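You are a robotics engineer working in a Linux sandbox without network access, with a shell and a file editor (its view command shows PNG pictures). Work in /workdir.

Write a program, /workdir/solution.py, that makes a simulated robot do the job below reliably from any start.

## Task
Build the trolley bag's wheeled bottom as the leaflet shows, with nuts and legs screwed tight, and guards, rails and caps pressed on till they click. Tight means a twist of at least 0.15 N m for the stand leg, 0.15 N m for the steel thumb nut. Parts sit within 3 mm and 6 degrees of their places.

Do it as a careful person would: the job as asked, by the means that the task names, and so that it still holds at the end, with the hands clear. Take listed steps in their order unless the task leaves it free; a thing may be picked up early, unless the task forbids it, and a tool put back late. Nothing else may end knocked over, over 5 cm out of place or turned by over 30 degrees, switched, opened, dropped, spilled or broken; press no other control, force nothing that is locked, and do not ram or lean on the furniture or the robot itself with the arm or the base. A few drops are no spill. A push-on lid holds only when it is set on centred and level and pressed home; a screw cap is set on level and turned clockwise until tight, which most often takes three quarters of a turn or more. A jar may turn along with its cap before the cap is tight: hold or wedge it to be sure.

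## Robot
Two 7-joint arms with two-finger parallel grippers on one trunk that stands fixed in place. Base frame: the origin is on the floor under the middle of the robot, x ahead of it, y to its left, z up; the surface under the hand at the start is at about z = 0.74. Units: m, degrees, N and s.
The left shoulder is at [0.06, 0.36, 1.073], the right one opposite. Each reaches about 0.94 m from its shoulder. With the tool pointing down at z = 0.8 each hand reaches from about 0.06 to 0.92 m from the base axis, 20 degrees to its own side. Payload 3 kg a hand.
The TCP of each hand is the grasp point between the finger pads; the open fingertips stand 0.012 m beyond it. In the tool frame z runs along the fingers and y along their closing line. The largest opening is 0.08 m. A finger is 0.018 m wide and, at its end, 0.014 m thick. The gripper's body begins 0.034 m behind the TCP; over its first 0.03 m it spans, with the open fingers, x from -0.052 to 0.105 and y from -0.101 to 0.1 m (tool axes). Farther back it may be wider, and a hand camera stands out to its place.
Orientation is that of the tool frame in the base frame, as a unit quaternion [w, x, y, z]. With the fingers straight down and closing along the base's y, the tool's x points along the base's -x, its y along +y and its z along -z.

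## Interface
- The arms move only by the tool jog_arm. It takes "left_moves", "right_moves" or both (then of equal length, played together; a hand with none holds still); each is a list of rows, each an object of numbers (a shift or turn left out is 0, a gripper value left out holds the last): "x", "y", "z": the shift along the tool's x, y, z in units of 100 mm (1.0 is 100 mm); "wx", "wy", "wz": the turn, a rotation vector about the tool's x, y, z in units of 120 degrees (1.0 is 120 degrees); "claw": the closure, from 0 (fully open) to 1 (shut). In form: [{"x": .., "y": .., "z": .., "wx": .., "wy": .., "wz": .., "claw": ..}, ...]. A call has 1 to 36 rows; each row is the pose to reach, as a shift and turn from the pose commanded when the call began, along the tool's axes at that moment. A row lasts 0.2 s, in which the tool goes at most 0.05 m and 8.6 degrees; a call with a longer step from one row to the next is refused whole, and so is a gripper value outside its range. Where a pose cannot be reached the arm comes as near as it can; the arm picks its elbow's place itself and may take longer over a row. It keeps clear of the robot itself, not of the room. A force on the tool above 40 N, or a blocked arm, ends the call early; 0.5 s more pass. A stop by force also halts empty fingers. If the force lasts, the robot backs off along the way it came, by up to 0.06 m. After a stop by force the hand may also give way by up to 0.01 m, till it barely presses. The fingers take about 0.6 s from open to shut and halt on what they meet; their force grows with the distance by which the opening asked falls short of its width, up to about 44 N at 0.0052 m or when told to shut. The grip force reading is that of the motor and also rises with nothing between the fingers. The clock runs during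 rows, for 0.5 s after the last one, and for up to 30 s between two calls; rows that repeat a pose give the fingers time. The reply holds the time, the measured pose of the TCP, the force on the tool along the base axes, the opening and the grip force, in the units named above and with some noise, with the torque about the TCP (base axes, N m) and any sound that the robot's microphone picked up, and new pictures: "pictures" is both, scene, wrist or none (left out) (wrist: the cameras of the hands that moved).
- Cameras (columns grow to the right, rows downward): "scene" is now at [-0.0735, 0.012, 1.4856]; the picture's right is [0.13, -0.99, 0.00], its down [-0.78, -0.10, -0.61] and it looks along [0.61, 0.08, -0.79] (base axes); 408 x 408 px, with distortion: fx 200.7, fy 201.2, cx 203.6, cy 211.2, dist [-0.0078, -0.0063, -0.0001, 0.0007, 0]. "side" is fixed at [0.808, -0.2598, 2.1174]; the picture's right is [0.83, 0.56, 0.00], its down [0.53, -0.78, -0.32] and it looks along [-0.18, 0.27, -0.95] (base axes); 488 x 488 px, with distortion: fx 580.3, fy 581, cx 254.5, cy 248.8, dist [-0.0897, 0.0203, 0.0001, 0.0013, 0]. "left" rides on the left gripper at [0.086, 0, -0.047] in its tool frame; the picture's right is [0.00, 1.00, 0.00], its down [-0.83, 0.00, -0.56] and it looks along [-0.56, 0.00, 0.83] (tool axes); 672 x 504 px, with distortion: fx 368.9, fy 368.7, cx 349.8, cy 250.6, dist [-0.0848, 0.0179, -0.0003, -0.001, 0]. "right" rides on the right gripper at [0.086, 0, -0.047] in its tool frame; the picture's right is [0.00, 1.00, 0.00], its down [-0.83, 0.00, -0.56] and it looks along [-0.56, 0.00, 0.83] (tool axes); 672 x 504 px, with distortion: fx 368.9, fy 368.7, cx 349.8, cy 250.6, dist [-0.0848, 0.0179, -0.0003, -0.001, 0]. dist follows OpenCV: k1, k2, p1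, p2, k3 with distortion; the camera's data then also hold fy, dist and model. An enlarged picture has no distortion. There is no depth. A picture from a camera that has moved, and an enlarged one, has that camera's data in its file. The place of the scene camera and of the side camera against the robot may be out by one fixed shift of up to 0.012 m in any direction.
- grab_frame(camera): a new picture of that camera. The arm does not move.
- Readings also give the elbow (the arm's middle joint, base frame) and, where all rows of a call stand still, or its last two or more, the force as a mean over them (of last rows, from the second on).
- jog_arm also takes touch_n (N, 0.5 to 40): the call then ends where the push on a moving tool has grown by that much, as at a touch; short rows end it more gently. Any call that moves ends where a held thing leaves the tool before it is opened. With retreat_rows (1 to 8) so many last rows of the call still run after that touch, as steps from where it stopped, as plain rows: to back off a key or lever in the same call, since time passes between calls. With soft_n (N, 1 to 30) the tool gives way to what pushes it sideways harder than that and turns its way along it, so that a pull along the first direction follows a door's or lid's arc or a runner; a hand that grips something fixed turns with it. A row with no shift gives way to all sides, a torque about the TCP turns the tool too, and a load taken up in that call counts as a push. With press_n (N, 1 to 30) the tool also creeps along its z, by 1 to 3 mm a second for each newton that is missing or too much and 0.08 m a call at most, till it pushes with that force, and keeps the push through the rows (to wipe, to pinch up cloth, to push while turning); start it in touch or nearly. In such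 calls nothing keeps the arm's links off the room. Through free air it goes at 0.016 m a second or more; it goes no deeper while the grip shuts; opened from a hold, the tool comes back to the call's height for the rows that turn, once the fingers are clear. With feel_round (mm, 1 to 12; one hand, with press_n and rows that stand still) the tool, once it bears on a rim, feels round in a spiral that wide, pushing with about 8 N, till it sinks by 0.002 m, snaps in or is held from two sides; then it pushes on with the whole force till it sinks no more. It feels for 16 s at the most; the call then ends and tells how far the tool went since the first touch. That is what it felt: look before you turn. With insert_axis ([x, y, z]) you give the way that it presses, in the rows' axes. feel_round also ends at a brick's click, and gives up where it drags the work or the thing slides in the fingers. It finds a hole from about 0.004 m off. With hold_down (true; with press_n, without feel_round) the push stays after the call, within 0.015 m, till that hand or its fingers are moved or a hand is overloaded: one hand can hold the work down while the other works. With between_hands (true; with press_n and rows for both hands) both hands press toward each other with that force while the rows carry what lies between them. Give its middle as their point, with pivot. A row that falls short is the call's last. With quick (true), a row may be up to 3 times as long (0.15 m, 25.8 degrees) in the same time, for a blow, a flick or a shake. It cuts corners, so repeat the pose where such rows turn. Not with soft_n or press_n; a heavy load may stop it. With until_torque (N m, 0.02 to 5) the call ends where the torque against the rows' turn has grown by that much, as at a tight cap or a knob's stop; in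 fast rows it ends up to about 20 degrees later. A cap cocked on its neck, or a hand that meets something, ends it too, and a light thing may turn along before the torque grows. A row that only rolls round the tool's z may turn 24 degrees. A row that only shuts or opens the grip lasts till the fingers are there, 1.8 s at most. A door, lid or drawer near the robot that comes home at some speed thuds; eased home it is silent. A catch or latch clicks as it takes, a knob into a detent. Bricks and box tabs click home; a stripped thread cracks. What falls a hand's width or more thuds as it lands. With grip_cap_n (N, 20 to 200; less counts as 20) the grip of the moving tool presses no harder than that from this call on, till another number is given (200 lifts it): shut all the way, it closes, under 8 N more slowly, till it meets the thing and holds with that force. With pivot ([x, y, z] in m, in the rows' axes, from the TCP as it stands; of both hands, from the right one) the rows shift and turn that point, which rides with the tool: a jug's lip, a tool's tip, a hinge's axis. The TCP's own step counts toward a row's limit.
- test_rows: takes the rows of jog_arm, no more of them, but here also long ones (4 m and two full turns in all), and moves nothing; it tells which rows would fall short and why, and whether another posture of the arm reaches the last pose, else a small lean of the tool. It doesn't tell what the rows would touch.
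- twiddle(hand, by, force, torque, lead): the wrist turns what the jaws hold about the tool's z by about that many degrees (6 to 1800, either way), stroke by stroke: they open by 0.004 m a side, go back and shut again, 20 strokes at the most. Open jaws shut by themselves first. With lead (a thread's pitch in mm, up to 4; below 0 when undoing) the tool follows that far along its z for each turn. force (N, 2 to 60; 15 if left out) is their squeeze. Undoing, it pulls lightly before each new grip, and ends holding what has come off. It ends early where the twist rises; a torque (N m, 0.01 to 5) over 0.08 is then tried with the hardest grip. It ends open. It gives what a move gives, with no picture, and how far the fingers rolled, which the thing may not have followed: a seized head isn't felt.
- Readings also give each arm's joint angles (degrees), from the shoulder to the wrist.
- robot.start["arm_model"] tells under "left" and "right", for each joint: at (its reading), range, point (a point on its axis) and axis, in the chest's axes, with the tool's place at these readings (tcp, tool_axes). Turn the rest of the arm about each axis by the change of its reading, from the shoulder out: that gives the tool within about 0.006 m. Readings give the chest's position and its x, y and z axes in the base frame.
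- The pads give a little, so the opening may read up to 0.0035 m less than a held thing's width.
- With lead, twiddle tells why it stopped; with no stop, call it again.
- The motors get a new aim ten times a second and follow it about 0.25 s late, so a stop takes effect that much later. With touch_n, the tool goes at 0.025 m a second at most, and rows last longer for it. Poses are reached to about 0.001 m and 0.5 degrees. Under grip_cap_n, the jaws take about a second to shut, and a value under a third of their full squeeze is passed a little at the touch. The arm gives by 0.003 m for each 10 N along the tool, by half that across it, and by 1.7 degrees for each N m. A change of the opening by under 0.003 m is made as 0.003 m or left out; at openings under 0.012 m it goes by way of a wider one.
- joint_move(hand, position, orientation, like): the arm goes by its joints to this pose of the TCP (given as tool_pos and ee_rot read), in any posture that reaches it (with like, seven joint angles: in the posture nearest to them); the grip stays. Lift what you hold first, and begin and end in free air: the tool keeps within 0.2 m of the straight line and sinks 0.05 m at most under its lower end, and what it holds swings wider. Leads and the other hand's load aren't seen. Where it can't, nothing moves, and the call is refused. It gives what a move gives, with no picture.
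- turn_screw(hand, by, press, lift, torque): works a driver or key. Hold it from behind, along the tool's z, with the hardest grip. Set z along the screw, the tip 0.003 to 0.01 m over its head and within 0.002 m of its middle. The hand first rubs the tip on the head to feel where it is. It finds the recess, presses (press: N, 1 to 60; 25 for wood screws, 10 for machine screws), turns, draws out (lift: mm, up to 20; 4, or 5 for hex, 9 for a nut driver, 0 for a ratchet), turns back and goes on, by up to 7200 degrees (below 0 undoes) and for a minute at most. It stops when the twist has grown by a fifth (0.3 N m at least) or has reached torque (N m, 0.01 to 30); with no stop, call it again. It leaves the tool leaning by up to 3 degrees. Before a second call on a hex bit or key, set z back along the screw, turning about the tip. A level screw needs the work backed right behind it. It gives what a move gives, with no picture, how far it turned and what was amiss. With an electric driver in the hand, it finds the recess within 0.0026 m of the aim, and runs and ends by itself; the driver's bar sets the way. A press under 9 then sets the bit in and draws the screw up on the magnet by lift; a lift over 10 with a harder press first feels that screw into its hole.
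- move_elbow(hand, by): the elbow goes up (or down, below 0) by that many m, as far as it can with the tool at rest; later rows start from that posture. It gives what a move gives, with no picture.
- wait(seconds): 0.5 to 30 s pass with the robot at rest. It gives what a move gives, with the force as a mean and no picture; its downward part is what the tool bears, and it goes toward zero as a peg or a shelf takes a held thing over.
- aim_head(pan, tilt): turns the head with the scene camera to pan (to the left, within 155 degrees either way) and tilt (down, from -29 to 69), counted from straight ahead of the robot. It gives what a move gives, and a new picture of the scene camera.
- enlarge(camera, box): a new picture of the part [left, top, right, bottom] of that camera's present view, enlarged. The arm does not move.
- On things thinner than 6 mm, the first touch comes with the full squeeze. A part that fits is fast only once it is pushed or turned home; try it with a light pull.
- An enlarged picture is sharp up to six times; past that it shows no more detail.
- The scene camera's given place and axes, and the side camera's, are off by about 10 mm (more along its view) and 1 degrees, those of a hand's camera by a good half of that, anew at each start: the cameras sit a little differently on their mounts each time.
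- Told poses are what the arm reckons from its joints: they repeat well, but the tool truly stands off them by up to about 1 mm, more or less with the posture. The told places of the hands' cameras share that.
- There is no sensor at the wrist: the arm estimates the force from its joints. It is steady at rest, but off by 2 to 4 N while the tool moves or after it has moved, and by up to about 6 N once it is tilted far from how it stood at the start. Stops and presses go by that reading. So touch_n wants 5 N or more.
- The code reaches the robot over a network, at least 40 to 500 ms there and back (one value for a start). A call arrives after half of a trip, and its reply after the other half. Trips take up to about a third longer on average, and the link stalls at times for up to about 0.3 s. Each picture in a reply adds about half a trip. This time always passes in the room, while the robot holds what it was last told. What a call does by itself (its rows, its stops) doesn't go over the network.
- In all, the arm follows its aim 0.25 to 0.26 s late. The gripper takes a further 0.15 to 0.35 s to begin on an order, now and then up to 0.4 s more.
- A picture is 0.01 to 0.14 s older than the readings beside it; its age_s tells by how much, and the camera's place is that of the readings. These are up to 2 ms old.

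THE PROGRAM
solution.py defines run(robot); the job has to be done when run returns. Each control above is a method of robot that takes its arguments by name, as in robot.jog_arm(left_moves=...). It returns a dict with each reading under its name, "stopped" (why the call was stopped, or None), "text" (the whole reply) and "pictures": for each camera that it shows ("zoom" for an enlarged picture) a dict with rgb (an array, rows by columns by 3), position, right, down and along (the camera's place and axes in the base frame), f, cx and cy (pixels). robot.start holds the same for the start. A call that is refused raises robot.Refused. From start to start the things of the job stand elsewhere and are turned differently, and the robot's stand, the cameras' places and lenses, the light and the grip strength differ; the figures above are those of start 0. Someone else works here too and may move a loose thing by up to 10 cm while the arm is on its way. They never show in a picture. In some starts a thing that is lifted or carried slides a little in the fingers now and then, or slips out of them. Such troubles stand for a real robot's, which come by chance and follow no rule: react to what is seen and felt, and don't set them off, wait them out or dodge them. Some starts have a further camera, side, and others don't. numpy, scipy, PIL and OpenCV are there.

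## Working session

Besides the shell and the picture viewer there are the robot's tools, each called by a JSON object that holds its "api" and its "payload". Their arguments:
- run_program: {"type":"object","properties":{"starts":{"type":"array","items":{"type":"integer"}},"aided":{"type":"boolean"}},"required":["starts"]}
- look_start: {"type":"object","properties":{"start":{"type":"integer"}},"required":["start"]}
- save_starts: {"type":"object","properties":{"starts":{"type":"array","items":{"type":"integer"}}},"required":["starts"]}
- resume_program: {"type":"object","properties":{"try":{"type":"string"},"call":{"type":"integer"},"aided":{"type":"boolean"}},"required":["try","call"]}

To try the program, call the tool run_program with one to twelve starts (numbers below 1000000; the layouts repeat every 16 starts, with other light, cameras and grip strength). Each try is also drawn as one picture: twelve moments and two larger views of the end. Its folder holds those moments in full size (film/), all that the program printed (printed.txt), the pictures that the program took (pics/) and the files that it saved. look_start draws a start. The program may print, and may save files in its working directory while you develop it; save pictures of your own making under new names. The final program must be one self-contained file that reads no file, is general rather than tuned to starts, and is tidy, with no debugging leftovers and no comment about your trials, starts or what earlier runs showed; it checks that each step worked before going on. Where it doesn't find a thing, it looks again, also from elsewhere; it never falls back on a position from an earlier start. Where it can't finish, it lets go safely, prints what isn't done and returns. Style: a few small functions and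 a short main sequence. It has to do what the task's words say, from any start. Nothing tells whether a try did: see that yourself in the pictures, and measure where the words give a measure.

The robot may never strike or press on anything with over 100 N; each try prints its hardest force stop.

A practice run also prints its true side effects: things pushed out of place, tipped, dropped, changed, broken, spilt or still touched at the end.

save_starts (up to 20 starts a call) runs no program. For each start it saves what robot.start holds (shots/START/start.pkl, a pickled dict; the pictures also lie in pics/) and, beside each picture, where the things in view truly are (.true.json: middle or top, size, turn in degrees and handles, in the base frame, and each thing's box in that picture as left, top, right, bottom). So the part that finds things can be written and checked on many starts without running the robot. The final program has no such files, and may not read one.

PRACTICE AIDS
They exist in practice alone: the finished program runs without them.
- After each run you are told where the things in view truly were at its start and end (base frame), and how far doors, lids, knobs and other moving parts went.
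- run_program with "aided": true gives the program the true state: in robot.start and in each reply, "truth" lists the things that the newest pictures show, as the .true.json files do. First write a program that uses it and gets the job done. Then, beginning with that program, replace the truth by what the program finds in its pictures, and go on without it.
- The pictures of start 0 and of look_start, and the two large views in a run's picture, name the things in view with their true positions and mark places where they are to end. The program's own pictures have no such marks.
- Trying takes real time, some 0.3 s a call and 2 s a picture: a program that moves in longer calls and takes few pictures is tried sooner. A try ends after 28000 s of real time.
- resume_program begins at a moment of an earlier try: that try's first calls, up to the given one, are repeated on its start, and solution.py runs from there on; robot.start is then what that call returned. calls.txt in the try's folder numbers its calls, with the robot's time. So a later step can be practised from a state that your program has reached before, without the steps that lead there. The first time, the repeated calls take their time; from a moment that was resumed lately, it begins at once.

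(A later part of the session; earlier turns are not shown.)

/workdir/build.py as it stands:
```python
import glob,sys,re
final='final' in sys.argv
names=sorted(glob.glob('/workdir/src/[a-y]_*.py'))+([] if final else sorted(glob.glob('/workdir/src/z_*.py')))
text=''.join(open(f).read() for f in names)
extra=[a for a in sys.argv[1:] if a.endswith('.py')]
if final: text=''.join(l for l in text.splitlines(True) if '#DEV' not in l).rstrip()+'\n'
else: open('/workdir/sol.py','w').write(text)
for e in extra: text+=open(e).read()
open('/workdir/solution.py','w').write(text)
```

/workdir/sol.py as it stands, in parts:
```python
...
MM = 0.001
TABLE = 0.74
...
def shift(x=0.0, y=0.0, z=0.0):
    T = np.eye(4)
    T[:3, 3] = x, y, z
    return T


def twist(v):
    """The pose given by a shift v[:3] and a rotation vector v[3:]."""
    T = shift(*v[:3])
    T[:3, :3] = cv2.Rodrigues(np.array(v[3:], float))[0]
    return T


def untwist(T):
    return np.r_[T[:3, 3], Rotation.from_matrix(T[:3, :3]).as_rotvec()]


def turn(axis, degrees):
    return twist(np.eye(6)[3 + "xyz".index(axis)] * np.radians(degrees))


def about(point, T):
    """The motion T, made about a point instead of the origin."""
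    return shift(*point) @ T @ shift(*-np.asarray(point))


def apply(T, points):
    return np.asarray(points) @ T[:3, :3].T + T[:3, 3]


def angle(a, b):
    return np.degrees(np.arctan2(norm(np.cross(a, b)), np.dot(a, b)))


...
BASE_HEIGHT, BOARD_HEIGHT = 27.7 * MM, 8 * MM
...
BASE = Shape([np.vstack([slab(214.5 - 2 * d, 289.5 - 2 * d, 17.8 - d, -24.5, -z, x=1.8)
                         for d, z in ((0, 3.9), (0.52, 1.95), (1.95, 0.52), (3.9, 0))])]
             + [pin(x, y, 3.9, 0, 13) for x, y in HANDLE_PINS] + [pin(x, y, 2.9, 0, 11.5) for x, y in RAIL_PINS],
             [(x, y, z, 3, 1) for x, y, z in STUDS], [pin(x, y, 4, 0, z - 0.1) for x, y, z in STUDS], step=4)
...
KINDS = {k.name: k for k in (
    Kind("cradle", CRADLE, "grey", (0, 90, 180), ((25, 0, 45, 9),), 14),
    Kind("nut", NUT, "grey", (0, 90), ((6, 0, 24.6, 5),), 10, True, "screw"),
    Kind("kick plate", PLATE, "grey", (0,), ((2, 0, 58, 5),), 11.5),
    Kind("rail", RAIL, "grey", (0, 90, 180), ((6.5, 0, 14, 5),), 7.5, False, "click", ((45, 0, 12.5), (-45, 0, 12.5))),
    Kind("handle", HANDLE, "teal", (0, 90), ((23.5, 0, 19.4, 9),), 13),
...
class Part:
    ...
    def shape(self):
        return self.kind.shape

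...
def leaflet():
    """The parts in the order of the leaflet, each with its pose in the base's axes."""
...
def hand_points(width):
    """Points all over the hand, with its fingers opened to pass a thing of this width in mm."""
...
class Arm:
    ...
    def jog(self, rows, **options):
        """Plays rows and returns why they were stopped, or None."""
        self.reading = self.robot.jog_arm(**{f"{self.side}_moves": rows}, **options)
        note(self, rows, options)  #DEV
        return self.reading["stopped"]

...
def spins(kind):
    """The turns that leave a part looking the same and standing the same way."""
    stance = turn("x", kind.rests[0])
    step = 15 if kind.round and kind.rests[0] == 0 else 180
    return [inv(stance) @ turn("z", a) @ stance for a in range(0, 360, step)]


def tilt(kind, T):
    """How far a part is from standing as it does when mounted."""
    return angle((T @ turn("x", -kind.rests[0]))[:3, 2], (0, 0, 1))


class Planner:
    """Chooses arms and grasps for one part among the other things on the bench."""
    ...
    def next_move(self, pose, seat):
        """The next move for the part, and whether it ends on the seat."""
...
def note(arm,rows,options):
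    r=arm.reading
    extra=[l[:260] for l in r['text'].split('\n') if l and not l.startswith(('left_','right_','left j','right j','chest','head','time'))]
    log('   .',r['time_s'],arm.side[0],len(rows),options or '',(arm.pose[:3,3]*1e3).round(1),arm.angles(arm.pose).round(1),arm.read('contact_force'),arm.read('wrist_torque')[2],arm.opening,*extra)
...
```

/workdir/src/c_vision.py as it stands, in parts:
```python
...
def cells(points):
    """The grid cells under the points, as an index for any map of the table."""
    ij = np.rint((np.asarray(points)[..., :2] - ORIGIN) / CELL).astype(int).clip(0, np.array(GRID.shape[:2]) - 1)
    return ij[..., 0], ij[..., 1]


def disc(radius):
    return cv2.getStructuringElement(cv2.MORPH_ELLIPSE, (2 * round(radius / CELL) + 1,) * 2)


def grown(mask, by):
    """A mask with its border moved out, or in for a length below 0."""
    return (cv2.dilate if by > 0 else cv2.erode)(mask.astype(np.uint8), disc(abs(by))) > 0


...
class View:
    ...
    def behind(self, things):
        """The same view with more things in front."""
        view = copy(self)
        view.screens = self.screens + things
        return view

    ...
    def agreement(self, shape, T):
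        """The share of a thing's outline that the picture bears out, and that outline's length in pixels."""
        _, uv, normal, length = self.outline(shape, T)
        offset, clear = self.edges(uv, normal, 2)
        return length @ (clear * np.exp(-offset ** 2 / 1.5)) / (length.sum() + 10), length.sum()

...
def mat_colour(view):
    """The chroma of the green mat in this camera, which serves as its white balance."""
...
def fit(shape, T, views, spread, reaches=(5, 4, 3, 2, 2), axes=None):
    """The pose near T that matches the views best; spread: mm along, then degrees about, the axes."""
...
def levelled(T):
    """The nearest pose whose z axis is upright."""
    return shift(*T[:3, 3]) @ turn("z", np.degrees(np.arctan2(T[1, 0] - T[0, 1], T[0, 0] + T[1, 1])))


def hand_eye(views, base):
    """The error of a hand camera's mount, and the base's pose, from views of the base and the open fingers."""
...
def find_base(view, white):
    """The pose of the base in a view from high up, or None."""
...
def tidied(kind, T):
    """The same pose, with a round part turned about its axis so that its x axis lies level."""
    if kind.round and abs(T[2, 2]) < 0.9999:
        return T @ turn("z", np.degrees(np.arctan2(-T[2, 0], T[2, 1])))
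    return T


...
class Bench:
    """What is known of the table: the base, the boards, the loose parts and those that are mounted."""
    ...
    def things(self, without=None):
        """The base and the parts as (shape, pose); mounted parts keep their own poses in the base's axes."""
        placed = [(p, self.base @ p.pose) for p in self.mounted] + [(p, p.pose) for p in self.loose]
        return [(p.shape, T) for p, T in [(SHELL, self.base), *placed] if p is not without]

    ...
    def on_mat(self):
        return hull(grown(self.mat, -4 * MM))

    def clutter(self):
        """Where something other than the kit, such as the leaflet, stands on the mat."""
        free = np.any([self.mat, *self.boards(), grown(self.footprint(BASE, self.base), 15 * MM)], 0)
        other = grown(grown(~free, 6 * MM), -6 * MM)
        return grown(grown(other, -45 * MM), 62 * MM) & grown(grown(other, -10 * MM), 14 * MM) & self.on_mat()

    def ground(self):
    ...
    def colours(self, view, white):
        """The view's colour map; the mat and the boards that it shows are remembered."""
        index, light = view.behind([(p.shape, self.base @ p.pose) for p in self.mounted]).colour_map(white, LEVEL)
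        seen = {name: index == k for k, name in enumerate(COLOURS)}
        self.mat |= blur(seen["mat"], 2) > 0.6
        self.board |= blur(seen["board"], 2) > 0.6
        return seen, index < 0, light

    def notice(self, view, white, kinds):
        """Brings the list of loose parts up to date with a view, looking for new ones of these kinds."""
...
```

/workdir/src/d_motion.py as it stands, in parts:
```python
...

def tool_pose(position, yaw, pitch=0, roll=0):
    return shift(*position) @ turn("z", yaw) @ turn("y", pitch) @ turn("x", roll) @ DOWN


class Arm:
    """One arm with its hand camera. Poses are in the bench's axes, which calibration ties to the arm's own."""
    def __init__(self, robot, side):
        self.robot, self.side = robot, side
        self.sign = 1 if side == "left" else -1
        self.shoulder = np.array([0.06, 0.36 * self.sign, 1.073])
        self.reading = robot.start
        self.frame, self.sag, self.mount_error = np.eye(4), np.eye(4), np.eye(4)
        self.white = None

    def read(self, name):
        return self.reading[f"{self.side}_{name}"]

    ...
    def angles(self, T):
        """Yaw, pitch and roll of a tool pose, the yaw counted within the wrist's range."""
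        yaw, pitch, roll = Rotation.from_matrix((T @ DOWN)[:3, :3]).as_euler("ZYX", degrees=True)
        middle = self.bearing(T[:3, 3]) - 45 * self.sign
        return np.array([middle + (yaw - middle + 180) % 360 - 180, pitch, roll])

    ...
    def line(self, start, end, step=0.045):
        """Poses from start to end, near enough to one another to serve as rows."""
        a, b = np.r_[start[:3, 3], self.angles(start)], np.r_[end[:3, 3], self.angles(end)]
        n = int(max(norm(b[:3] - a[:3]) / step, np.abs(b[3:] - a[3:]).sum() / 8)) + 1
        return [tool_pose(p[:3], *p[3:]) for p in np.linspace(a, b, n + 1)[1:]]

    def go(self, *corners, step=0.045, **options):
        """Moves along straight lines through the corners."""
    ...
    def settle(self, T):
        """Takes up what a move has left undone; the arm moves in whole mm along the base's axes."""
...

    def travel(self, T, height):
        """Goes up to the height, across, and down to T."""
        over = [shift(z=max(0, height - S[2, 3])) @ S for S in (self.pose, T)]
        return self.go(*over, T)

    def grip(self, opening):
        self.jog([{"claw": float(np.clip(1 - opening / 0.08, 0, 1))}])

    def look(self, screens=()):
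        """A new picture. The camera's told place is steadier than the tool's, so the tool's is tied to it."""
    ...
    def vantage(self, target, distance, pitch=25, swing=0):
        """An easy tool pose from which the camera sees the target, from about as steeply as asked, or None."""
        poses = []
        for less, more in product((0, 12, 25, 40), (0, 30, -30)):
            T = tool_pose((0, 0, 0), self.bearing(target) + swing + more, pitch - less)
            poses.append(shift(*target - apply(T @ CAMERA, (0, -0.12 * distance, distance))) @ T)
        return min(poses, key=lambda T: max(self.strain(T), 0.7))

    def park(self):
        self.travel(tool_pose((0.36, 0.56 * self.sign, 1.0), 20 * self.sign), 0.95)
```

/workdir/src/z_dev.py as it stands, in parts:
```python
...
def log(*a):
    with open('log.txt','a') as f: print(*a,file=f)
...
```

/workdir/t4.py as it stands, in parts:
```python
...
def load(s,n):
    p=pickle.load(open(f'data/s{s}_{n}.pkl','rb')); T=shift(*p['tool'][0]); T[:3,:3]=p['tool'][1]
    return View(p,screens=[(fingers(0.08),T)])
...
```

View /workdir/v/a.png

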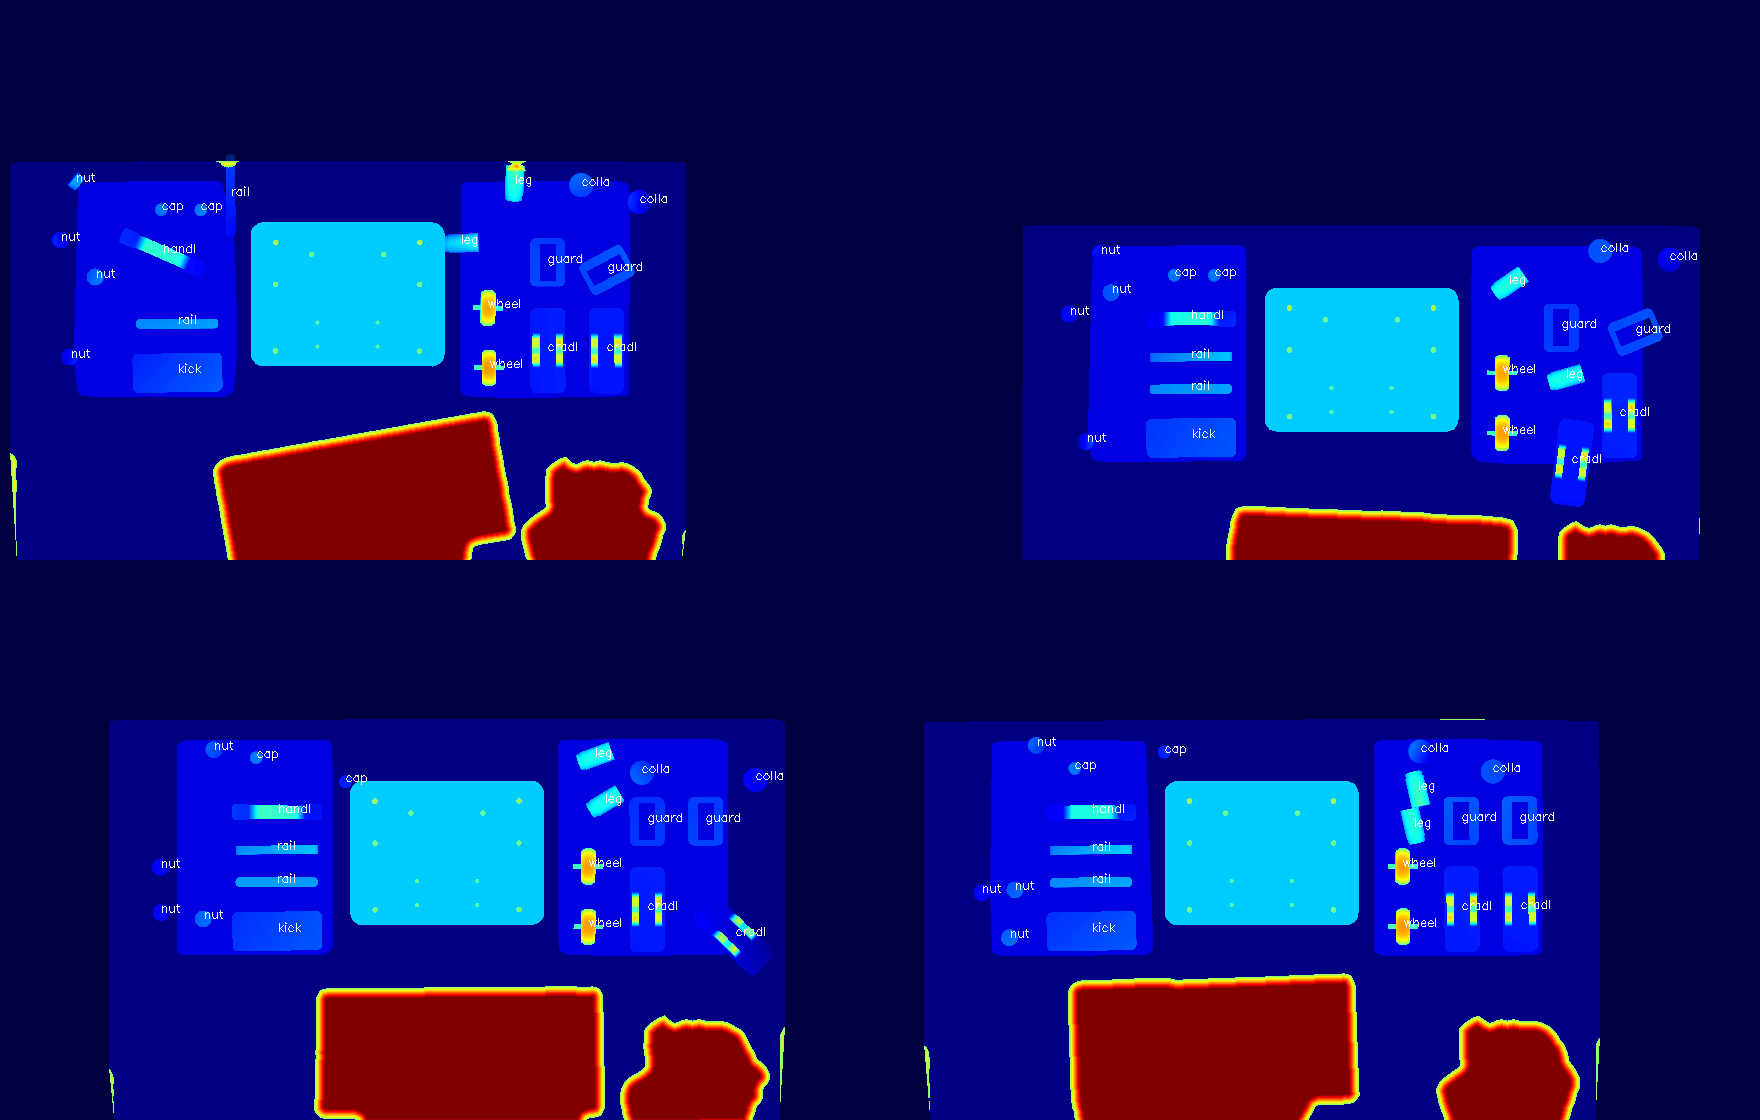

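```bash
cd /workdir && python3 - <<'EOF'
p='src/c_vision.py'; s=open(p).read()
s=s.replace('''        other = grown(grown(~free, 6 * MM), -6 * MM)
        return grown(grown(other, -45 * MM), 62 * MM) & grown(grown(other, -10 * MM), 14 * MM) & self.on_mat()
''','''        other = grown(grown(~free & self.on_mat(), 6 * MM), -6 * MM)
        return grown(grown(other, -45 * MM), 62 * MM) & grown(grown(other, -10 * MM), 14 * MM)
''')
open(p,'w').write(s)
p='src/d_motion.py'; s=open(p).read()
s=s.replace('''def tool_pose(''','''class Trouble(Exception):
    """A step has failed; it may be tried again after a new look."""


def tool_pose(''',1)
s=s.replace('''        self.white = None

''','''        self.white, self.other, self.parked = None, None, False

''',1)
a=s.index('    def travel('); b=s.index('    def grip(')
s=s[:a]+'''    def travel(self, T, height):
        """Goes up to the height, across, and down to T, once the other arm is out of the way."""
        self.other.park()
        self.parked = False
        if self.go(*(shift(z=max(0, height - S[2, 3])) @ S for S in (self.pose, T)), T):
            raise Trouble(f"the {self.side} arm was stopped on its way")

'''+s[b:]
a=s.index('    def park(')
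s=s[:a]+'''    def park(self):
        if not self.parked:
            self.go(shift(z=max(0, 0.93 - self.pose[2, 3])) @ self.pose, tool_pose((0.36, 0.56 * self.sign, 1.0), 20 * self.sign))
            self.parked = True
'''
open(p,'w').write(s)
EOF
cat > src/f_job.py <<'EOF'


# ---------------------------------------------------------------- getting ready

def locate_base(arm):
    """Looks for the base from high up, from one place after another."""
    for x, y, swing in ((0.58, 0, 0), (0.62, 0.1, 40), (0.55, -0.1, -40), (0.72, 0, 0), (0.45, 0, 0)):
        arm.travel(arm.vantage(np.array([x, y, TABLE]), 0.55, 20, swing), 1.0)
        view = arm.look()
        base = find_base(view, mat_colour(view))
        if base is not None:
            return base
    raise Trouble("the base is not to be seen")


def calibrate(arm, base):
    """Measures how the arm's camera is mounted, and returns the base's pose as this arm sees it."""
    for attempt in range(3):
        TAG[0] = "cal"  #DEV
        base = locate_base(arm) if attempt or base is None else base
        views = []
        for distance, pitch, swing in ((0.3, 25, 0), (0.3, 25, -70), (0.19, 10, 70), (0.24, -15, 0)):
            target = base[:3, 3] + (-0.02, 0.02 * arm.sign, 0)
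            arm.travel(arm.vantage(target, distance, pitch, swing * arm.sign), 0.88)
            views.append(arm.look())
        error, base = hand_eye(views, base)
        for view in views:
            view.pose = view.told @ error
        log("cal", arm.side, untwist(error).round(4), base[:3, 3].round(4), [round(v.agreement(BASE, base)[0], 2) for v in views])  #DEV
        if min(view.agreement(BASE, base)[0] for view in views) > 0.4:
            arm.mount_error, arm.white = error, mat_colour(views[0])
            return base
    raise Trouble(f"the {arm.side} camera could not be calibrated")


def survey(arm, bench, spots):
    """Looks at spots beside the base and enters the parts that lie there."""
    TAG[0] = "survey"  #DEV
    views = []
    for x, y in spots:
        arm.travel(arm.vantage(bench.base[:3, 3] + (x, y * arm.sign, -0.02), 0.36, 25), 0.92)
        views.append(arm.look())
        bench.colours(views[-1], arm.white)
    return views


def get_ready(arms):
    """Calibrates both cameras on the base and takes stock of the bench."""
    bench, views = None, []
    for arm in arms:
        base = calibrate(arm, bench and bench.base)
        bench = bench or Bench(shift(z=TABLE + BASE_HEIGHT - base[2, 3]) @ levelled(base))
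        arm.frame = shift(*(bench.base - base)[:3, 3].clip(-6 * MM, 6 * MM))
        views += [(view, arm.white) for view in survey(arm, bench, ((0.1, 0.02), (0.09, 0.3), (-0.1, 0.3)))]
    for view, white in views:
        bench.notice(view, white, KINDS.values())
    log([(p.kind.name, round(p.trust, 2), round(tilt(p.kind, p.pose))) for p in bench.loose])  #DEV
    return bench


# ---------------------------------------------------------------- taking and setting

def fly(arm, bench, T, load=None):
    """Goes to T, no higher than it takes to clear everything; load: the points of a held part, in the tool's axes."""
    points = np.vstack([hand_points(80)[::3], np.zeros((0, 3)) if load is None else load])
    heights = cv2.dilate(bench.heights(), disc(12 * MM))
    way = [apply(S, points) - (0, 0, S[2, 3]) for S in arm.line(arm.pose, T, 0.02)]
    arm.travel(T, min(0.95, max((heights[cells(p)] - p[:, 2]).max() for p in way) + 0.02))


def settled(kind, T):
    """A measured pose, set exactly level where it is so within what the pictures can tell."""
    stance = turn("x", kind.rests[0])
    if kind.name == "nut" and T[2, 2] < 0:
        T = T @ about(kind.shape.middle, turn("x", 180))
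    T = tidied(kind, T)
    if kind.name == "wheel":
        T = T if T[2, 1] > 0 else T @ turn("z", 180)
    if tilt(kind, T) > (6 if kind.round else 1.5):
        return T
    level = levelled(T @ inv(stance)) @ stance
    return shift(*apply(T, kind.shape.middle) - apply(level, kind.shape.middle)) @ level


def inspect(arm, bench, part):
    """Looks at a part from close by; returns it as now seen, and the view."""
    TAG[0] = "inspect " + part.kind.name  #DEV
    fly(arm, bench, arm.vantage(part.middle, 0.2, 15))
    view = arm.look()
    bench.loose.remove(part)
    known = list(bench.loose)
    bench.notice(view, arm.white, [k for k in KINDS.values() if k.colour == part.kind.colour])
    found = [p for p in bench.loose if p.kind is part.kind and p not in known]
    if not found:
        raise Trouble(f"the {part.kind.name} is no longer where it was")
    found = min(found, key=lambda p: norm(p.middle - part.middle))
    log("inspect", found.kind.name, (found.middle * 1e3).round(1), round(tilt(found.kind, found.pose), 1), round(found.trust, 2))  #DEV
    return found, view


def measure(bench, part, views):
    """Fits a part's pose to several views; False where one of them does not show it there."""
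    near = [(s, T) for s, T in bench.things(without=part) if s is BASE or norm(T[:3, 3] - part.middle) < 0.13]
    views = [view.behind(near) for view in views]
    pose = fit(part.shape, part.pose, views, (3, 3, 3, 5, 5, 5), (9, 6, 4, 3, 2, 2))
    log("measure", (apply(pose, part.shape.middle) * 1e3).round(1), round(tilt(part.kind, settled(part.kind, pose)), 1), round(angle(pose[:3, 2], (0, 0, 1)), 1), [round(v.agreement(part.shape, pose)[0], 2) for v in views])  #DEV
    part.pose = settled(part.kind, pose)
    return min(view.agreement(part.shape, pose)[0] for view in views) > 0.35


def above(tool, by):
    """A tool pose drawn back upward, square to the fingers' closing line."""
    up = np.array([0, 0, 1]) - tool[2, 1] * tool[:3, 1]
    return shift(*by * up / norm(up)) @ tool


def approach(arms, bench, part, seat):
    """Brings a hand over a part, having measured it; returns the part, the move, and whether that ends on the seat."""
    arm = min(arms, key=lambda a: norm(a.shoulder - part.middle))
    part, view = inspect(arm, bench, part)
    part.pose = settled(part.kind, part.pose)
    views = [view]
    for _ in range(3):
        planned = part.pose
        move, final = Planner(arms, bench, part).next_move(planned, seat)
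        if not move:
            raise Trouble(f"there is no way to take the {part.kind.name}")
        log("plan", move.arm.side, final, round(move.cost, 1), move.arm.angles(planned @ move.spin @ move.grasp.tool).round(), move.arm.angles(move.goal @ move.grasp.tool).round(), (move.goal[:3, 3] * 1e3).round(), move.stroke)  #DEV
        if move.arm is not arm:
            arm = move.arm
            fly(arm, bench, arm.vantage(part.middle, 0.2, 15))
            views = [arm.look()]
        arm.grip(0.08)
        tool = planned @ move.spin @ move.grasp.tool
        fly(arm, bench, above(tool, 0.05))
        TAG[0] = "over " + part.kind.name  #DEV
        views.append(arm.look())
        if not measure(bench, part, views):
            raise Trouble(f"the {part.kind.name} has moved")
        axis = [(T @ turn("x", -part.kind.rests[0]))[:3, 2] for T in (planned, part.pose)]
        if angle(*axis) < 8 and (tilt(part.kind, part.pose) < 0.1) == (tilt(part.kind, planned) < 0.1):
            move.spin = min(spins(part.kind), key=lambda s: norm(part.pose @ s @ move.grasp.tool - tool))
            return part, move, final
    raise Trouble(f"the {part.kind.name} cannot be made out")


def take(bench, part, move):
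    """Grips the part and returns its pose in the tool's axes."""
    arm, grasp = move.arm, move.grasp
    pose = part.pose @ move.spin
    tool = pose @ grasp.tool
    arm.grip((grasp.width + 7) * MM)
    arm.go(above(tool, 0.024))
    arm.settle(above(tool, 0.024))
    arm.go(tool, step=4 * MM, touch_n=9)
    if norm(arm.pose[:3, 3] - tool[:3, 3]) > 2.5 * MM:
        raise Trouble(f"a finger met something beside the {part.kind.name}")
    miss = inv(arm.pose) @ tool
    arm.grip(0)
    log("taken", round(arm.opening / MM - grasp.width, 1), (untwist(miss) * (1e3, 1e3, 1e3, 57, 57, 57)).round(1))  #DEV
    if abs(arm.opening / MM - grasp.width + 0.8) > 2.2:
        raise Trouble(f"the fingers missed the {part.kind.name}")
    bench.loose.remove(part)
    return twist(untwist(miss) * (1, 0, 1, 0, 1, 0)) @ inv(grasp.tool)


def hover(arm, bench, kind, held, goal):
    """Carries a part to above its goal and looks again at both; returns the part's pose in the tool's axes."""
    arm.go(above(arm.pose, 0.02))
    fly(arm, bench, shift(z=(kind.lead + 22) * MM) @ goal @ inv(held), apply(held, kind.shape.points))
    TAG[0] = "hover " + kind.name  #DEV
    view = arm.look()
    view.held = held  #DEV
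    pose = fit(kind.shape, view.tool @ held, [view], (1.5, 0.3, 1.5, 0.3, 2, 0.3), (12, 9, 6, 4, 3, 2, 2), view.tool)
    seen = view.behind([(kind.shape, pose)] + [(p.shape, bench.base @ p.pose) for p in bench.mounted])
    base = fit(BASE, bench.base, [seen], (2, 2, 0.5, 0.1, 0.1, 0.7), (12, 9, 6, 4, 3, 2, 2))
    log("hover held", (untwist(inv(view.tool) @ pose @ inv(held)) * (1e3, 1e3, 1e3, 57, 57, 57)).round(1), np.round(view.agreement(kind.shape, pose), 2), "base", (untwist(inv(bench.base) @ base) * (1e3, 1e3, 1e3, 57, 57, 57)).round(1), np.round(seen.agreement(BASE, base), 2))  #DEV
    bench.base = shift(z=bench.base[2, 3] - base[2, 3]) @ levelled(base)
    return inv(view.tool) @ pose


def lower(arm, tool, lead):
    """Lets the hand down to a pose till it bears; returns how far above that pose it has stopped."""
    start = shift(z=(lead + 3) * MM) @ tool
    arm.go(start)
    arm.settle(start)
    end = shift(z=tool[2, 3] - arm.pose[2, 3] - 4 * MM) @ arm.pose
    arm.go(end, step=1.5 * MM, touch_n=7)
    log("lowered", ((arm.pose[:3, 3] - tool[:3, 3]) * 1e3).round(1))  #DEV
    return arm.pose[2, 3] - tool[2, 3]


def release(arm, width):
    arm.grip((width + 7) * MM)
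    arm.go(above(arm.pose, 0.035))
EOF
cat >> src/z_dev.py <<'EOF'

def dump(name,arms,bench,**more):
    d=dict(arms={a.side:(a.frame,a.sag,a.mount_error,a.white,a.parked) for a in arms},base=bench.base,mat=np.packbits(bench.mat),board=np.packbits(bench.board),
      loose=[(p.kind.name,p.pose,p.trust) for p in bench.loose],mounted=[(p.kind.name,p.pose,p.trust) for p in bench.mounted],time=max(a.reading['time_s'] for a in arms),**more)
    _pk.dump(d,open(f'state_{name}.pkl','wb')); log('STATE',name,d['time'])
def restore(d,robot):
    arms=[Arm(robot,s) for s in ('right','left')]; arms[0].other,arms[1].other=arms[::-1]
    for a in arms: a.frame,a.sag,a.mount_error,a.white,a.parked=d['arms'][a.side]
    b=Bench(d['base']); b.mat,b.board=(np.unpackbits(d[k])[:b.mat.size].reshape(b.mat.shape)>0 for k in('mat','board'))
    b.loose,b.mounted=([Part(KINDS[n],T,t) for n,T,t in d[k]] for k in('loose','mounted'))
    return arms,b
EOF
cat > e3.py <<'EOF'

def run(robot):
    import os; print(os.getcwd(), os.path.exists('/workdir/cal9b.pkl'))
    arms=[Arm(robot,s) for s in ('right','left')]; arms[0].other,arms[1].other=arms[::-1]
    bench=get_ready(arms); dump('ready',arms,bench)
    for n,seat in enumerate(leaflet()[:3]):
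        for _ in range(3):
            part=max((p for p in bench.loose if p.kind is seat.kind),key=lambda p:p.trust)
            part,move,final=approach(arms,bench,part,bench.base@seat.pose)
            arm=move.arm; goal=inv(bench.base)@move.goal
            held=take(bench,part,move)
            held=hover(arm,bench,part.kind,held,bench.base@goal)
            tool=bench.base@goal@inv(held)
            dump(f'hover{n}',arms,bench,held=held,goal=goal,stroke=move.stroke,side=arm.side)
            lower(arm,tool,part.kind.lead)
            if part.kind.finish and final: return
            release(arm,move.grasp.width)
            if final: bench.mounted.append(seat); break
            bench.loose.append(Part(part.kind,bench.base@goal,1))
EOF
python3 build.py e3.py && python3 -c "import solution"
```

```text
(no output)
```

{"api": "run_program", "payload": {"starts": [0]}}

```text
start 0: the program ran to its end; ended at 157 s after 98 calls; force stops 0; side effects: trolley nut is still touched; picture: runs/011_start0/film.png
truly, at the start (base frame, m): wheel cradle middle [0.665, 0.508, 0.772], turned -90.0 degrees; trolley wheel middle [0.69, 0.332, 0.776], turned 11.0 degrees; red leg collar middle [0.439, 0.572, 0.744], turned -5.0 degrees; wheel cradle middle [0.665, 0.42, 0.772], turned -90.0 degrees; trolley wheel middle [0.6, 0.332, 0.776], turned 11.0 degrees; red leg collar middle [0.415, 0.386, 0.752], turned -107.0 degrees; kick plate middle [0.695, -0.135, 0.758], turned -90.0 degrees; teal grab handle middle [0.519, -0.135, 0.762], turned -90.0 degrees; steel thumb nut middle [0.712, -0.265, 0.754], turned -11.0 degrees; steel thumb nut middle [0.426, -0.203, 0.754], turned -157.0 degrees; steel thumb nut middle [0.508, -0.315, 0.746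], turned -44.0 degrees; steel thumb nut middle [0.424, -0.248, 0.754], turned -40.0 degrees; red wheel guard middle [0.532, 0.508, 0.752], turned -90.0 degrees; red wheel guard middle [0.532, 0.42, 0.752], turned -90.0 degrees; stand leg middle [0.521, 0.306, 0.762], turned -109.0 degrees; stand leg middle [0.447, 0.332, 0.774], turned 90.0 degrees
truly, at the end (base frame, m): wheel cradle middle [0.614, 0.228, 0.792], turned -90.0 degrees; trolley wheel middle [0.69, 0.332, 0.776], turned 16.0 degrees; red leg collar middle [0.439, 0.572, 0.744], turned -5.0 degrees; wheel cradle middle [0.614, 0.011, 0.792], turned -90.0 degrees; trolley wheel middle [0.6, 0.332, 0.776], turned 15.0 degrees; red leg collar middle [0.415, 0.386, 0.752], turned -107.0 degrees; kick plate middle [0.695, -0.135, 0.758], turned -90.0 degrees; teal grab handle middle [0.519, -0.135, 0.762], turned -90.0 degrees; steel thumb nut middle [0.712, -0.265, 0.754], turned -11.0 degrees; steel thumb nut middle [0.426, -0.203, 0.754], turned -157.0 degrees; steel thumb nut middle [0.508, -0.315, 0.746], turned -44.0 degrees; steel thumb nut middle [0.664, 0.228, 0.786], turned 50.0 degrees; red wheel guard middle [0.532, 0.508, 0.752], turned -90.0 degrees; red wheel guard middle [0.532, 0.42, 0.752], turned -90.0 degrees; stand leg middle [0.518, 0.307, 0.761], turned 171.0 degrees; stand leg middle [0.447, 0.332, 0.774], turned 90.0 degrees
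/workdir/runs/011_start0 True
```

```bash
cd /workdir && cut -c1-230 runs/011_start0/log.txt | grep -v picture | sed -n '18,200p'
```

```text
cal left [-0.0011  0.0044  0.0087  0.0017  0.0026  0.0066] [0.578  0.12   0.7687] [0.85, 0.87, 0.85, 0.81]
   . 48.2 l 7  [ 660.5  146.9 1034.6] [-19.2  12.7   0.1] [-0.6, 1.2, -0.4] 0.09 0.0799
   . 50.9 l 9  [ 709.2  427.1 1030.8] [ 5.8 25.2 -0. ] [-1.0, 1.1, -0.4] 0.1 0.0799
   . 53.1 l 7  [ 518.8  428.7 1031.1] [ 8.6 24.8  0. ] [-0.8, 1.3, -0.3] 0.1 0.0799
[('kick plate', 0.71, 2), ('cradle', 0.65, 1), ('leg', 0.63, 93), ('wheel', 0.76, 1), ('wheel', 0.76, 0), ('cap', 0.41, 174), ('nut', 0.79, 13), ('rail', 0.83, 7), ('rail', 0.9, 3), ('nut', 0.79, 1), ('cap', 0.78, 4), ('cap', 0.79
STATE ready 53.1
   . 64.0 l 8  [691.1 518.8 899.9] [14.1 15.1  0.2] [-0.4, 0.1, 0.2] 0.03 0.0799
inspect cradle [661.8 510.3 771.4] 2.0 0.44
plan left False 0.2 [ 0. -2.  0.] [-45.  -0.  -0.] [570.  72. 768.] 0
   . 65.9 l 1  [691.  519.  900.3] [14.1 15.1  0.2] [-0.3, 0.0, 0.3] 0.04 0.0799
   . 67.8 l 6  [662.  510.  825.1] [ 0.3 -1.8 -0.1] [-0.9, 1.4, 0.2] 0.02 0.0799
measure [663.  510.1 772.1] 0.0 0.2 [0.5, 0.5]
plan left True 0.2 [0. 0. 0.] [-0. -0.  0.] [614. 230. 768.] 0
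   . 69.0 l 1  [662.1 509.9 825.1] [ 0.3 -1.8 -0.1] [-0.9, 1.3, 0.2] 0.01 0.0799
   . 70.3 l 3  [662.3 510.  826.2] [-0.1 -0.2  0.2] [-0.3, 1.7, -0.3] 0.08 0.0799
measure [663.1 510.1 772.1] 0.0 0.2 [0.49, 0.51, 0.52]
   . 71.7 l 1  [663.1 509.9 826.1] [-0.1 -0.3  0.2] [-0.6, 1.5, -0.5] 0.07 0.052
   . 72.6 l 1  [662.9 510.4 799.5] [0.3 0.2 0.1] [-0.2, 1.9, 0.2] 0.08 0.052
   . 74.4 l 6 {'touch_n': 9} [663.1 509.7 776.4] [ 0.5  0.  -0.2] [-0.9, 1.5, 1.4] -0.02 0.052
   . 76.1 l 1  [663.1 509.6 776.5] [ 0.3  0.  -0.3] [-1.1, 1.3, 1.4] 0.03 0.0445
taken -0.5 [-0.   0.4  0.5 -0.2 -0.   0.3]
   . 76.8 l 1  [662.7 509.6 795.1] [ 0.3  0.  -0.3] [0.1, 0.9, -0.4] -0.02 0.0445
   . 79.8 l 10  [613.  229.8 832.5] [-0.5 -0.2  0.1] [-0.2, 2.4, -0.6] -0.03 0.0445
hover held [ 0.1 -0.  -0.  -0.4  0.1  0.2] [   0.56 3193.6 ] base [ 0.1 -0.2 -0.1  0.1  0.   0.2] [  0.88 473.73]
STATE hover0 79.8
   . 80.7 l 1  [612.8 230.3 813.7] [ 0.5  0.  -0.3] [-0.4, 0.5, -0.2] 0.09 0.0445
   . 84.3 l 15 {'touch_n': 7} [614.1 230.6 796.5] [ 0.5 -0.1 -0.3] [0.8, 1.4, -0.1] 0.08 0.0445 stopped in row 15 (left hand): the force on the tool changed by as much as was asked; the commanded pose now lies on the row's line, a
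lowered [0.8 0.6 0.3]
   . 85.5 l 1  [613.1 230.4 796.6] [ 0.5  0.  -0.3] [0.6, 1.5, -0.2] 0.06 0.0517
   . 86.3 l 1  [613.5 230.9 831.3] [ 0.5 -0.1 -0.3] [0.3, 0.1, -0.9] -0.02 0.0517
   . 88.6 l 7  [690.3 425.7 902.1] [ 5.8 15.2 -0.2] [-0.4, 1.4, -0.7] 0.06 0.0517
inspect cradle [662.8 422.  772. ] 0.2 0.55
plan left True 0.3 [ 0. -0.  0.] [0. 0. 0.] [614.  14. 768.] 0
   . 90.7 l 1  [690.1 425.3 902.1] [ 5.8 15.2 -0.2] [-0.5, 1.5, -0.6] 0.07 0.0796
   . 92.4 l 5  [662.6 422.2 825.7] [-0.1 -0.  -0.1] [-0.9, 1.5, 0.2] 0.02 0.0796
measure [663.  422.2 772.5] 0.0 0.2 [0.52, 0.49]
   . 94.1 l 1  [663.1 422.4 826.2] [-0.1 -0.  -0.1] [-0.9, 1.5, 0.1] 0.02 0.0517
   . 94.9 l 1  [663.6 422.9 800.5] [0.6 0.1 0.5] [-0.7, 1.0, 1.3] -0.05 0.0517
   . 95.7 l 1  [662.6 421.7 800.6] [-0.1 -0.  -0.1] [-0.3, 1.8, 1.0] -0.06 0.0517
   . 97.6 l 7 {'touch_n': 9} [663.3 421.9 776. ] [-0.1  0.1 -0.1] [-0.7, 0.9, 0.5] 0.02 0.0517
   . 99.1 l 1  [663.2 422.  776. ] [-0.1 -0.  -0.1] [-1.0, 0.8, 0.5] 0.06 0.0445
taken -0.5 [ 0.3  0.3 -0.2 -0.1 -0.1 -0.2]
   . 99.9 l 1  [662.7 421.9 795.3] [-0.1  0.1 -0.1] [0.1, 0.8, 0.6] 0.03 0.0445
   . 103.4 l 13  [615.1  13.4 831.5] [ 0.  -0.3 -0.2] [0.4, 1.6, -0.6] 0.02 0.0445
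hover held [-0.4 -0.  -0.2 -0.2  0.1 -0.2] [   0.56 3219.31] base [-0.5  0.1  0.1  0.   0.   0. ] [  0.85 373.16]
STATE hover1 103.4
   . 104.3 l 1  [612.7  14.6 813. ] [ 0.1  0.2 -0.3] [0.2, 2.3, 1.2] 0.0 0.0445
   . 105.1 l 1  [612.6  14.8 811.5] [-0.   0.2 -0.3] [0.0, 2.0, 1.1] 0.06 0.0445
   . 105.9 l 1  [612.9  13.6 812.2] [-0.   0.2 -0.3] [0.0, 2.1, 0.9] 0.02 0.0445
   . 109.4 l 14 {'touch_n': 7} [613.9  13.6 795.7] [-0.   0.1 -0.2] [-0.3, 2.6, 0.7] 0.03 0.0445 stopped in row 14 (left hand): the force on the tool changed by as much as was asked; the commanded pose now lies on the row's line, 
lowered [ 0.9 -0.6  0.5]
   . 110.9 l 1  [612.7  13.4 795.8] [-0.   0.1 -0.2] [-0.2, 2.5, 0.4] 0.08 0.0517
   . 111.6 l 1  [612.7  13.8 830. ] [ 0.1  0.1 -0.2] [0.1, 1.3, 1.4] 0.08 0.0517
   . 115.8 l 17  [ 359.3  558.2 1002.8] [19.9 -0.1  0.1] [1.5, -0.7, 0.5] 0.08 0.0517
   . 119.1 r 10  [ 447.  -238.2  881.6] [17.6 14.9  0.3] [-0.7, -0.3, -0.3] -0.03 0.0799
inspect nut [ 423.6 -247.   752.2] 13.9 0.75
plan left False 1.9 [-50.  -2.   0.] [-30.  12.   0.] [488. 122. 768.] 0
   . 128.2 r 10  [ 360.9 -559.1 1001.8] [-20.   -0.   -0.2] [0.3, 0.0, -0.5] 0.02 0.0799
   . 133.0 l 21  [ 425.5 -246.2  882.8] [-58.8   3.    0. ] [0.9, 0.4, 1.0] -0.06 0.0517
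   . 134.3 l 1  [ 425.9 -245.7  883. ] [-59.   3.  -0.] [1.1, 0.3, 0.8] -0.03 0.0796
   . 135.9 l 4  [ 423.8 -247.5  811.5] [-50.1  -1.8  -0. ] [1.9, -0.6, 0.5] 0.0 0.0796
measure [ 423.4 -247.2  751.4] 0.0 4.3 [0.55, 0.51]
plan left True 5.4 [-60.  -0.   0.] [30. -0.  0.] [663. 230. 772.] 60
   . 138.0 l 1  [ 423.7 -247.8  811.4] [-49.5  -1.8  -0.1] [1.8, -0.4, 0.3] -0.04 0.0796
   . 139.6 l 4  [ 423.3 -246.2  811.2] [-60.1  -0.   -0.3] [0.1, 0.0, -0.2] 0.0 0.0796
measure [ 422.4 -245.8  753.5] 0.0 3.8 [0.61, 0.54, 0.57]
   . 141.3 l 1  [ 423.1 -246.6  811.3] [-60.   -0.   -0.3] [0.0, 0.1, -0.2] 0.01 0.032
   . 142.1 l 1  [ 422.7 -246.6  788.3] [-57.4  -0.1   0.2] [-0.1, 0.9, 0.3] -0.06 0.032
   . 142.9 l 1  [ 422.9 -244.8  786.1] [-57.4   0.1   0.2] [-0.4, 0.7, 0.2] 0.01 0.032
   . 143.6 l 1  [ 422.2 -245.8  786.9] [-57.4   0.2   0.1] [-0.5, 1.2, 0.0] 0.06 0.032
   . 144.4 l 1  [ 421.9 -246.2  788.5] [-57.4   0.1   0.2] [-0.6, 1.1, 0.0] 0.02 0.032
   . 146.4 l 7 {'touch_n': 9} [ 422.2 -246.1  763.1] [-57.4   0.2   0.1] [0.2, 0.1, 0.0] 0.05 0.032
   . 147.5 l 1  [ 423.  -245.7  763.5] [-57.4  -0.3   0. ] [0.3, 0.2, 0.6] 0.01 0.0245
taken -0.1 [ 0.1  0.3 -0.4  0.1 -0.2 -0. ]
   . 148.3 l 1  [ 422.4 -246.2  783. ] [-57.4  -0.3   0. ] [0.4, 1.9, -0.4] -0.11 0.0245
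   . 152.2 l 15  [663.  231.3 820.8] [29.8  0.1  0.3] [0.2, 1.0, -1.4] 0.0 0.0245
hover held [-1.7  0.   0.9  0.1  1.9 -0. ] [  0.68 383.17] base [0.5 0.  0.1 0.1 0.  0.1] [  0.76 970.57]
STATE hover2 152.2
   . 153.2 l 1  [661.7 228.7 801.5] [30.4 -1.7  0.1] [-0.6, 1.5, 0.2] -0.04 0.0245
   . 153.9 l 1  [661.3 230.2 801.1] [30.4 -1.6  0.2] [-0.8, 1.1, 0.0] -0.03 0.0245
   . 154.7 l 1  [661.4 229.1 801. ] [30.3 -1.6  0.2] [-1.0, 1.2, 0.0] -0.04 0.0245
   . 156.8 l 12 {'touch_n': 7} [661.1 229.1 795.7] [30.3 -1.6  0.2] [-0.6, 1.5, 0.6] -0.01 0.0245 stopped in row 8 (left hand): the force on the tool changed by as much as was asked; the commanded pose now lies on the row's line, 
lowered [-0.6 -0.4  7.6]
```

```bash
cd /workdir && grep -n " 152\.\| 156\.\| 53\.1" runs/011_start0/calls.txt; head -16 runs/010_start0/log.txt; cat > e4.py <<'EOF'

def run(robot):
    d=_pk.load(open('/workdir/runs/011_start0/state_hover2.pkl','rb')); arms,bench=restore(d,robot)
    arm=arms[1]; held=d['held']
    axis=apply(bench.base@d['goal'],(0,0,0))
    arm.jog([{'z':0}]*4,press_n=6)
    for k in range(14):
        P=arm.pose
        st=arm.jog([{'wz':a/120} for a in (15,30,45,60)],press_n=5,until_torque=0.25)
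        if st: break
        arm.grip(0.031)
        arm.jog([{'wz':-a/120} for a in (20,40,60)])
        arm.grip(0)
    arm.reading=robot.wait(seconds=1); note(arm,[],{})
    arm.grip(0.031); arm.go(above(arm.pose,0.04)); arm.look()
EOF
python3 build.py e4.py; tail -1 runs/011_start0/calls.txt
```

```text
33:33 53.1 s jog_arm
93:93 152.2 s jog_arm
94:94 152.3 s grab_frame
98:98 156.8 s jog_arm
arrive [ 0.  -0.4  0.5] [0.1 0.2 0. ] [0.0, -0.1, 0.7]
wait [-0.1 -0.4  0.2] [0.  0.2 0. ] [0.3, -0.1, 0.3]
wait [-0.1 -0.4  0.2] [0.  0.2 0. ] [0.2, 0.0, 0.2]
wait [-0.1 -0.4  0.2] [0.  0.2 0. ] [0.3, -0.2, 0.1]
zero [-0.1 -0.4  0.2] [0.  0.2 0. ] [0.4, -0.1, 0.1]
zero [-0.1 -0.4  0.2] [0.  0.2 0. ] [0.3, -0.1, 0.1]
zero [-0.1 -0.4  0.2] [0.  0.2 0. ] [0.3, -0.2, 0.2]
+.3x [-0.1 -0.4  0.2] [0.  0.2 0. ] [0.3, -0.2, 0.2]
+.3x [-0.7 -0.5  0.2] [0.  0.2 0. ] [0.7, 0.2, 0.2]
+.3x [-0.7 -0.6  0.1] [0.  0.2 0. ] [0.6, 0.2, 0.1]
+.3x [-1.9 -0.7 -0.1] [0.  0.2 0. ] [0.7, 0.4, 0.4]
+.3x [-1.7 -0.6  0. ] [0.  0.2 0. ] [0.8, 0.4, 0.1]
-.3x [-1.8 -0.6 -0.1] [0.  0.2 0. ] [0.7, 0.5, 0.2]
-.3x [-0.7 -0.5  0.3] [0.  0.2 0. ] [0.7, 0.3, 0.3]
-.3x [-0.8 -0.5  0.2] [0.  0.2 0. ] [0.7, 0.4, 0.5]
-.3x [-0.7 -0.5  0.3] [0.  0.2 0. ] [0.8, 0.3, 0.3]
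98 156.8 s jog_arm
```

{"api": "resume_program", "payload": {"try": "011_start0", "call": 98}}

```text
start 0: the program ran to its end; ended at 240 s after 61 calls; force stops 0; side effects: none; picture: runs/012_start0/film.png
truly, at the start (base frame, m): wheel cradle middle [0.665, 0.508, 0.772], turned -90.0 degrees; trolley wheel middle [0.69, 0.332, 0.776], turned 11.0 degrees; red leg collar middle [0.439, 0.572, 0.744], turned -5.0 degrees; wheel cradle middle [0.665, 0.42, 0.772], turned -90.0 degrees; trolley wheel middle [0.6, 0.332, 0.776], turned 11.0 degrees; red leg collar middle [0.415, 0.386, 0.752], turned -107.0 degrees; kick plate middle [0.695, -0.135, 0.758], turned -90.0 degrees; teal grab handle middle [0.519, -0.135, 0.762], turned -90.0 degrees; steel thumb nut middle [0.712, -0.265, 0.754], turned -11.0 degrees; steel thumb nut middle [0.426, -0.203, 0.754], turned -157.0 degrees; steel thumb nut middle [0.508, -0.315, 0.746], turned -44.0 degrees; steel thumb nut middle [0.424, -0.248, 0.754], turned -40.0 degrees; red wheel guard middle [0.532, 0.508, 0.752], turned -90.0 degrees; red wheel guard middle [0.532, 0.42, 0.752], turned -90.0 degrees; stand leg middle [0.521, 0.306, 0.762], turned -109.0 degrees; stand leg middle [0.447, 0.332, 0.774], turned 90.0 degrees
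truly, at the end (base frame, m): wheel cradle middle [0.616, 0.227, 0.792], turned -87.0 degrees; trolley wheel middle [0.69, 0.332, 0.776], turned 16.0 degrees; red leg collar middle [0.439, 0.572, 0.744], turned -5.0 degrees; wheel cradle middle [0.627, 0.009, 0.792], turned -87.0 degrees; trolley wheel middle [0.6, 0.332, 0.776], turned 15.0 degrees; red leg collar middle [0.415, 0.386, 0.752], turned -107.0 degrees; kick plate middle [0.695, -0.135, 0.758], turned -90.0 degrees; teal grab handle middle [0.519, -0.135, 0.762], turned -90.0 degrees; steel thumb nut middle [0.712, -0.265, 0.754], turned -11.0 degrees; steel thumb nut middle [0.426, -0.203, 0.754], turned -157.0 degrees; steel thumb nut middle [0.508, -0.315, 0.746], turned -44.0 degrees; steel thumb nut middle [0.666, 0.229, 0.784], turned 45.0 degrees; red wheel guard middle [0.532, 0.508, 0.752], turned -90.0 degrees; red wheel guard middle [0.532, 0.42, 0.752], turned -90.0 degrees; stand leg middle [0.518, 0.307, 0.761], turned 171.0 degrees; stand leg middle [0.447, 0.332, 0.774], turned 90.0 degrees
```

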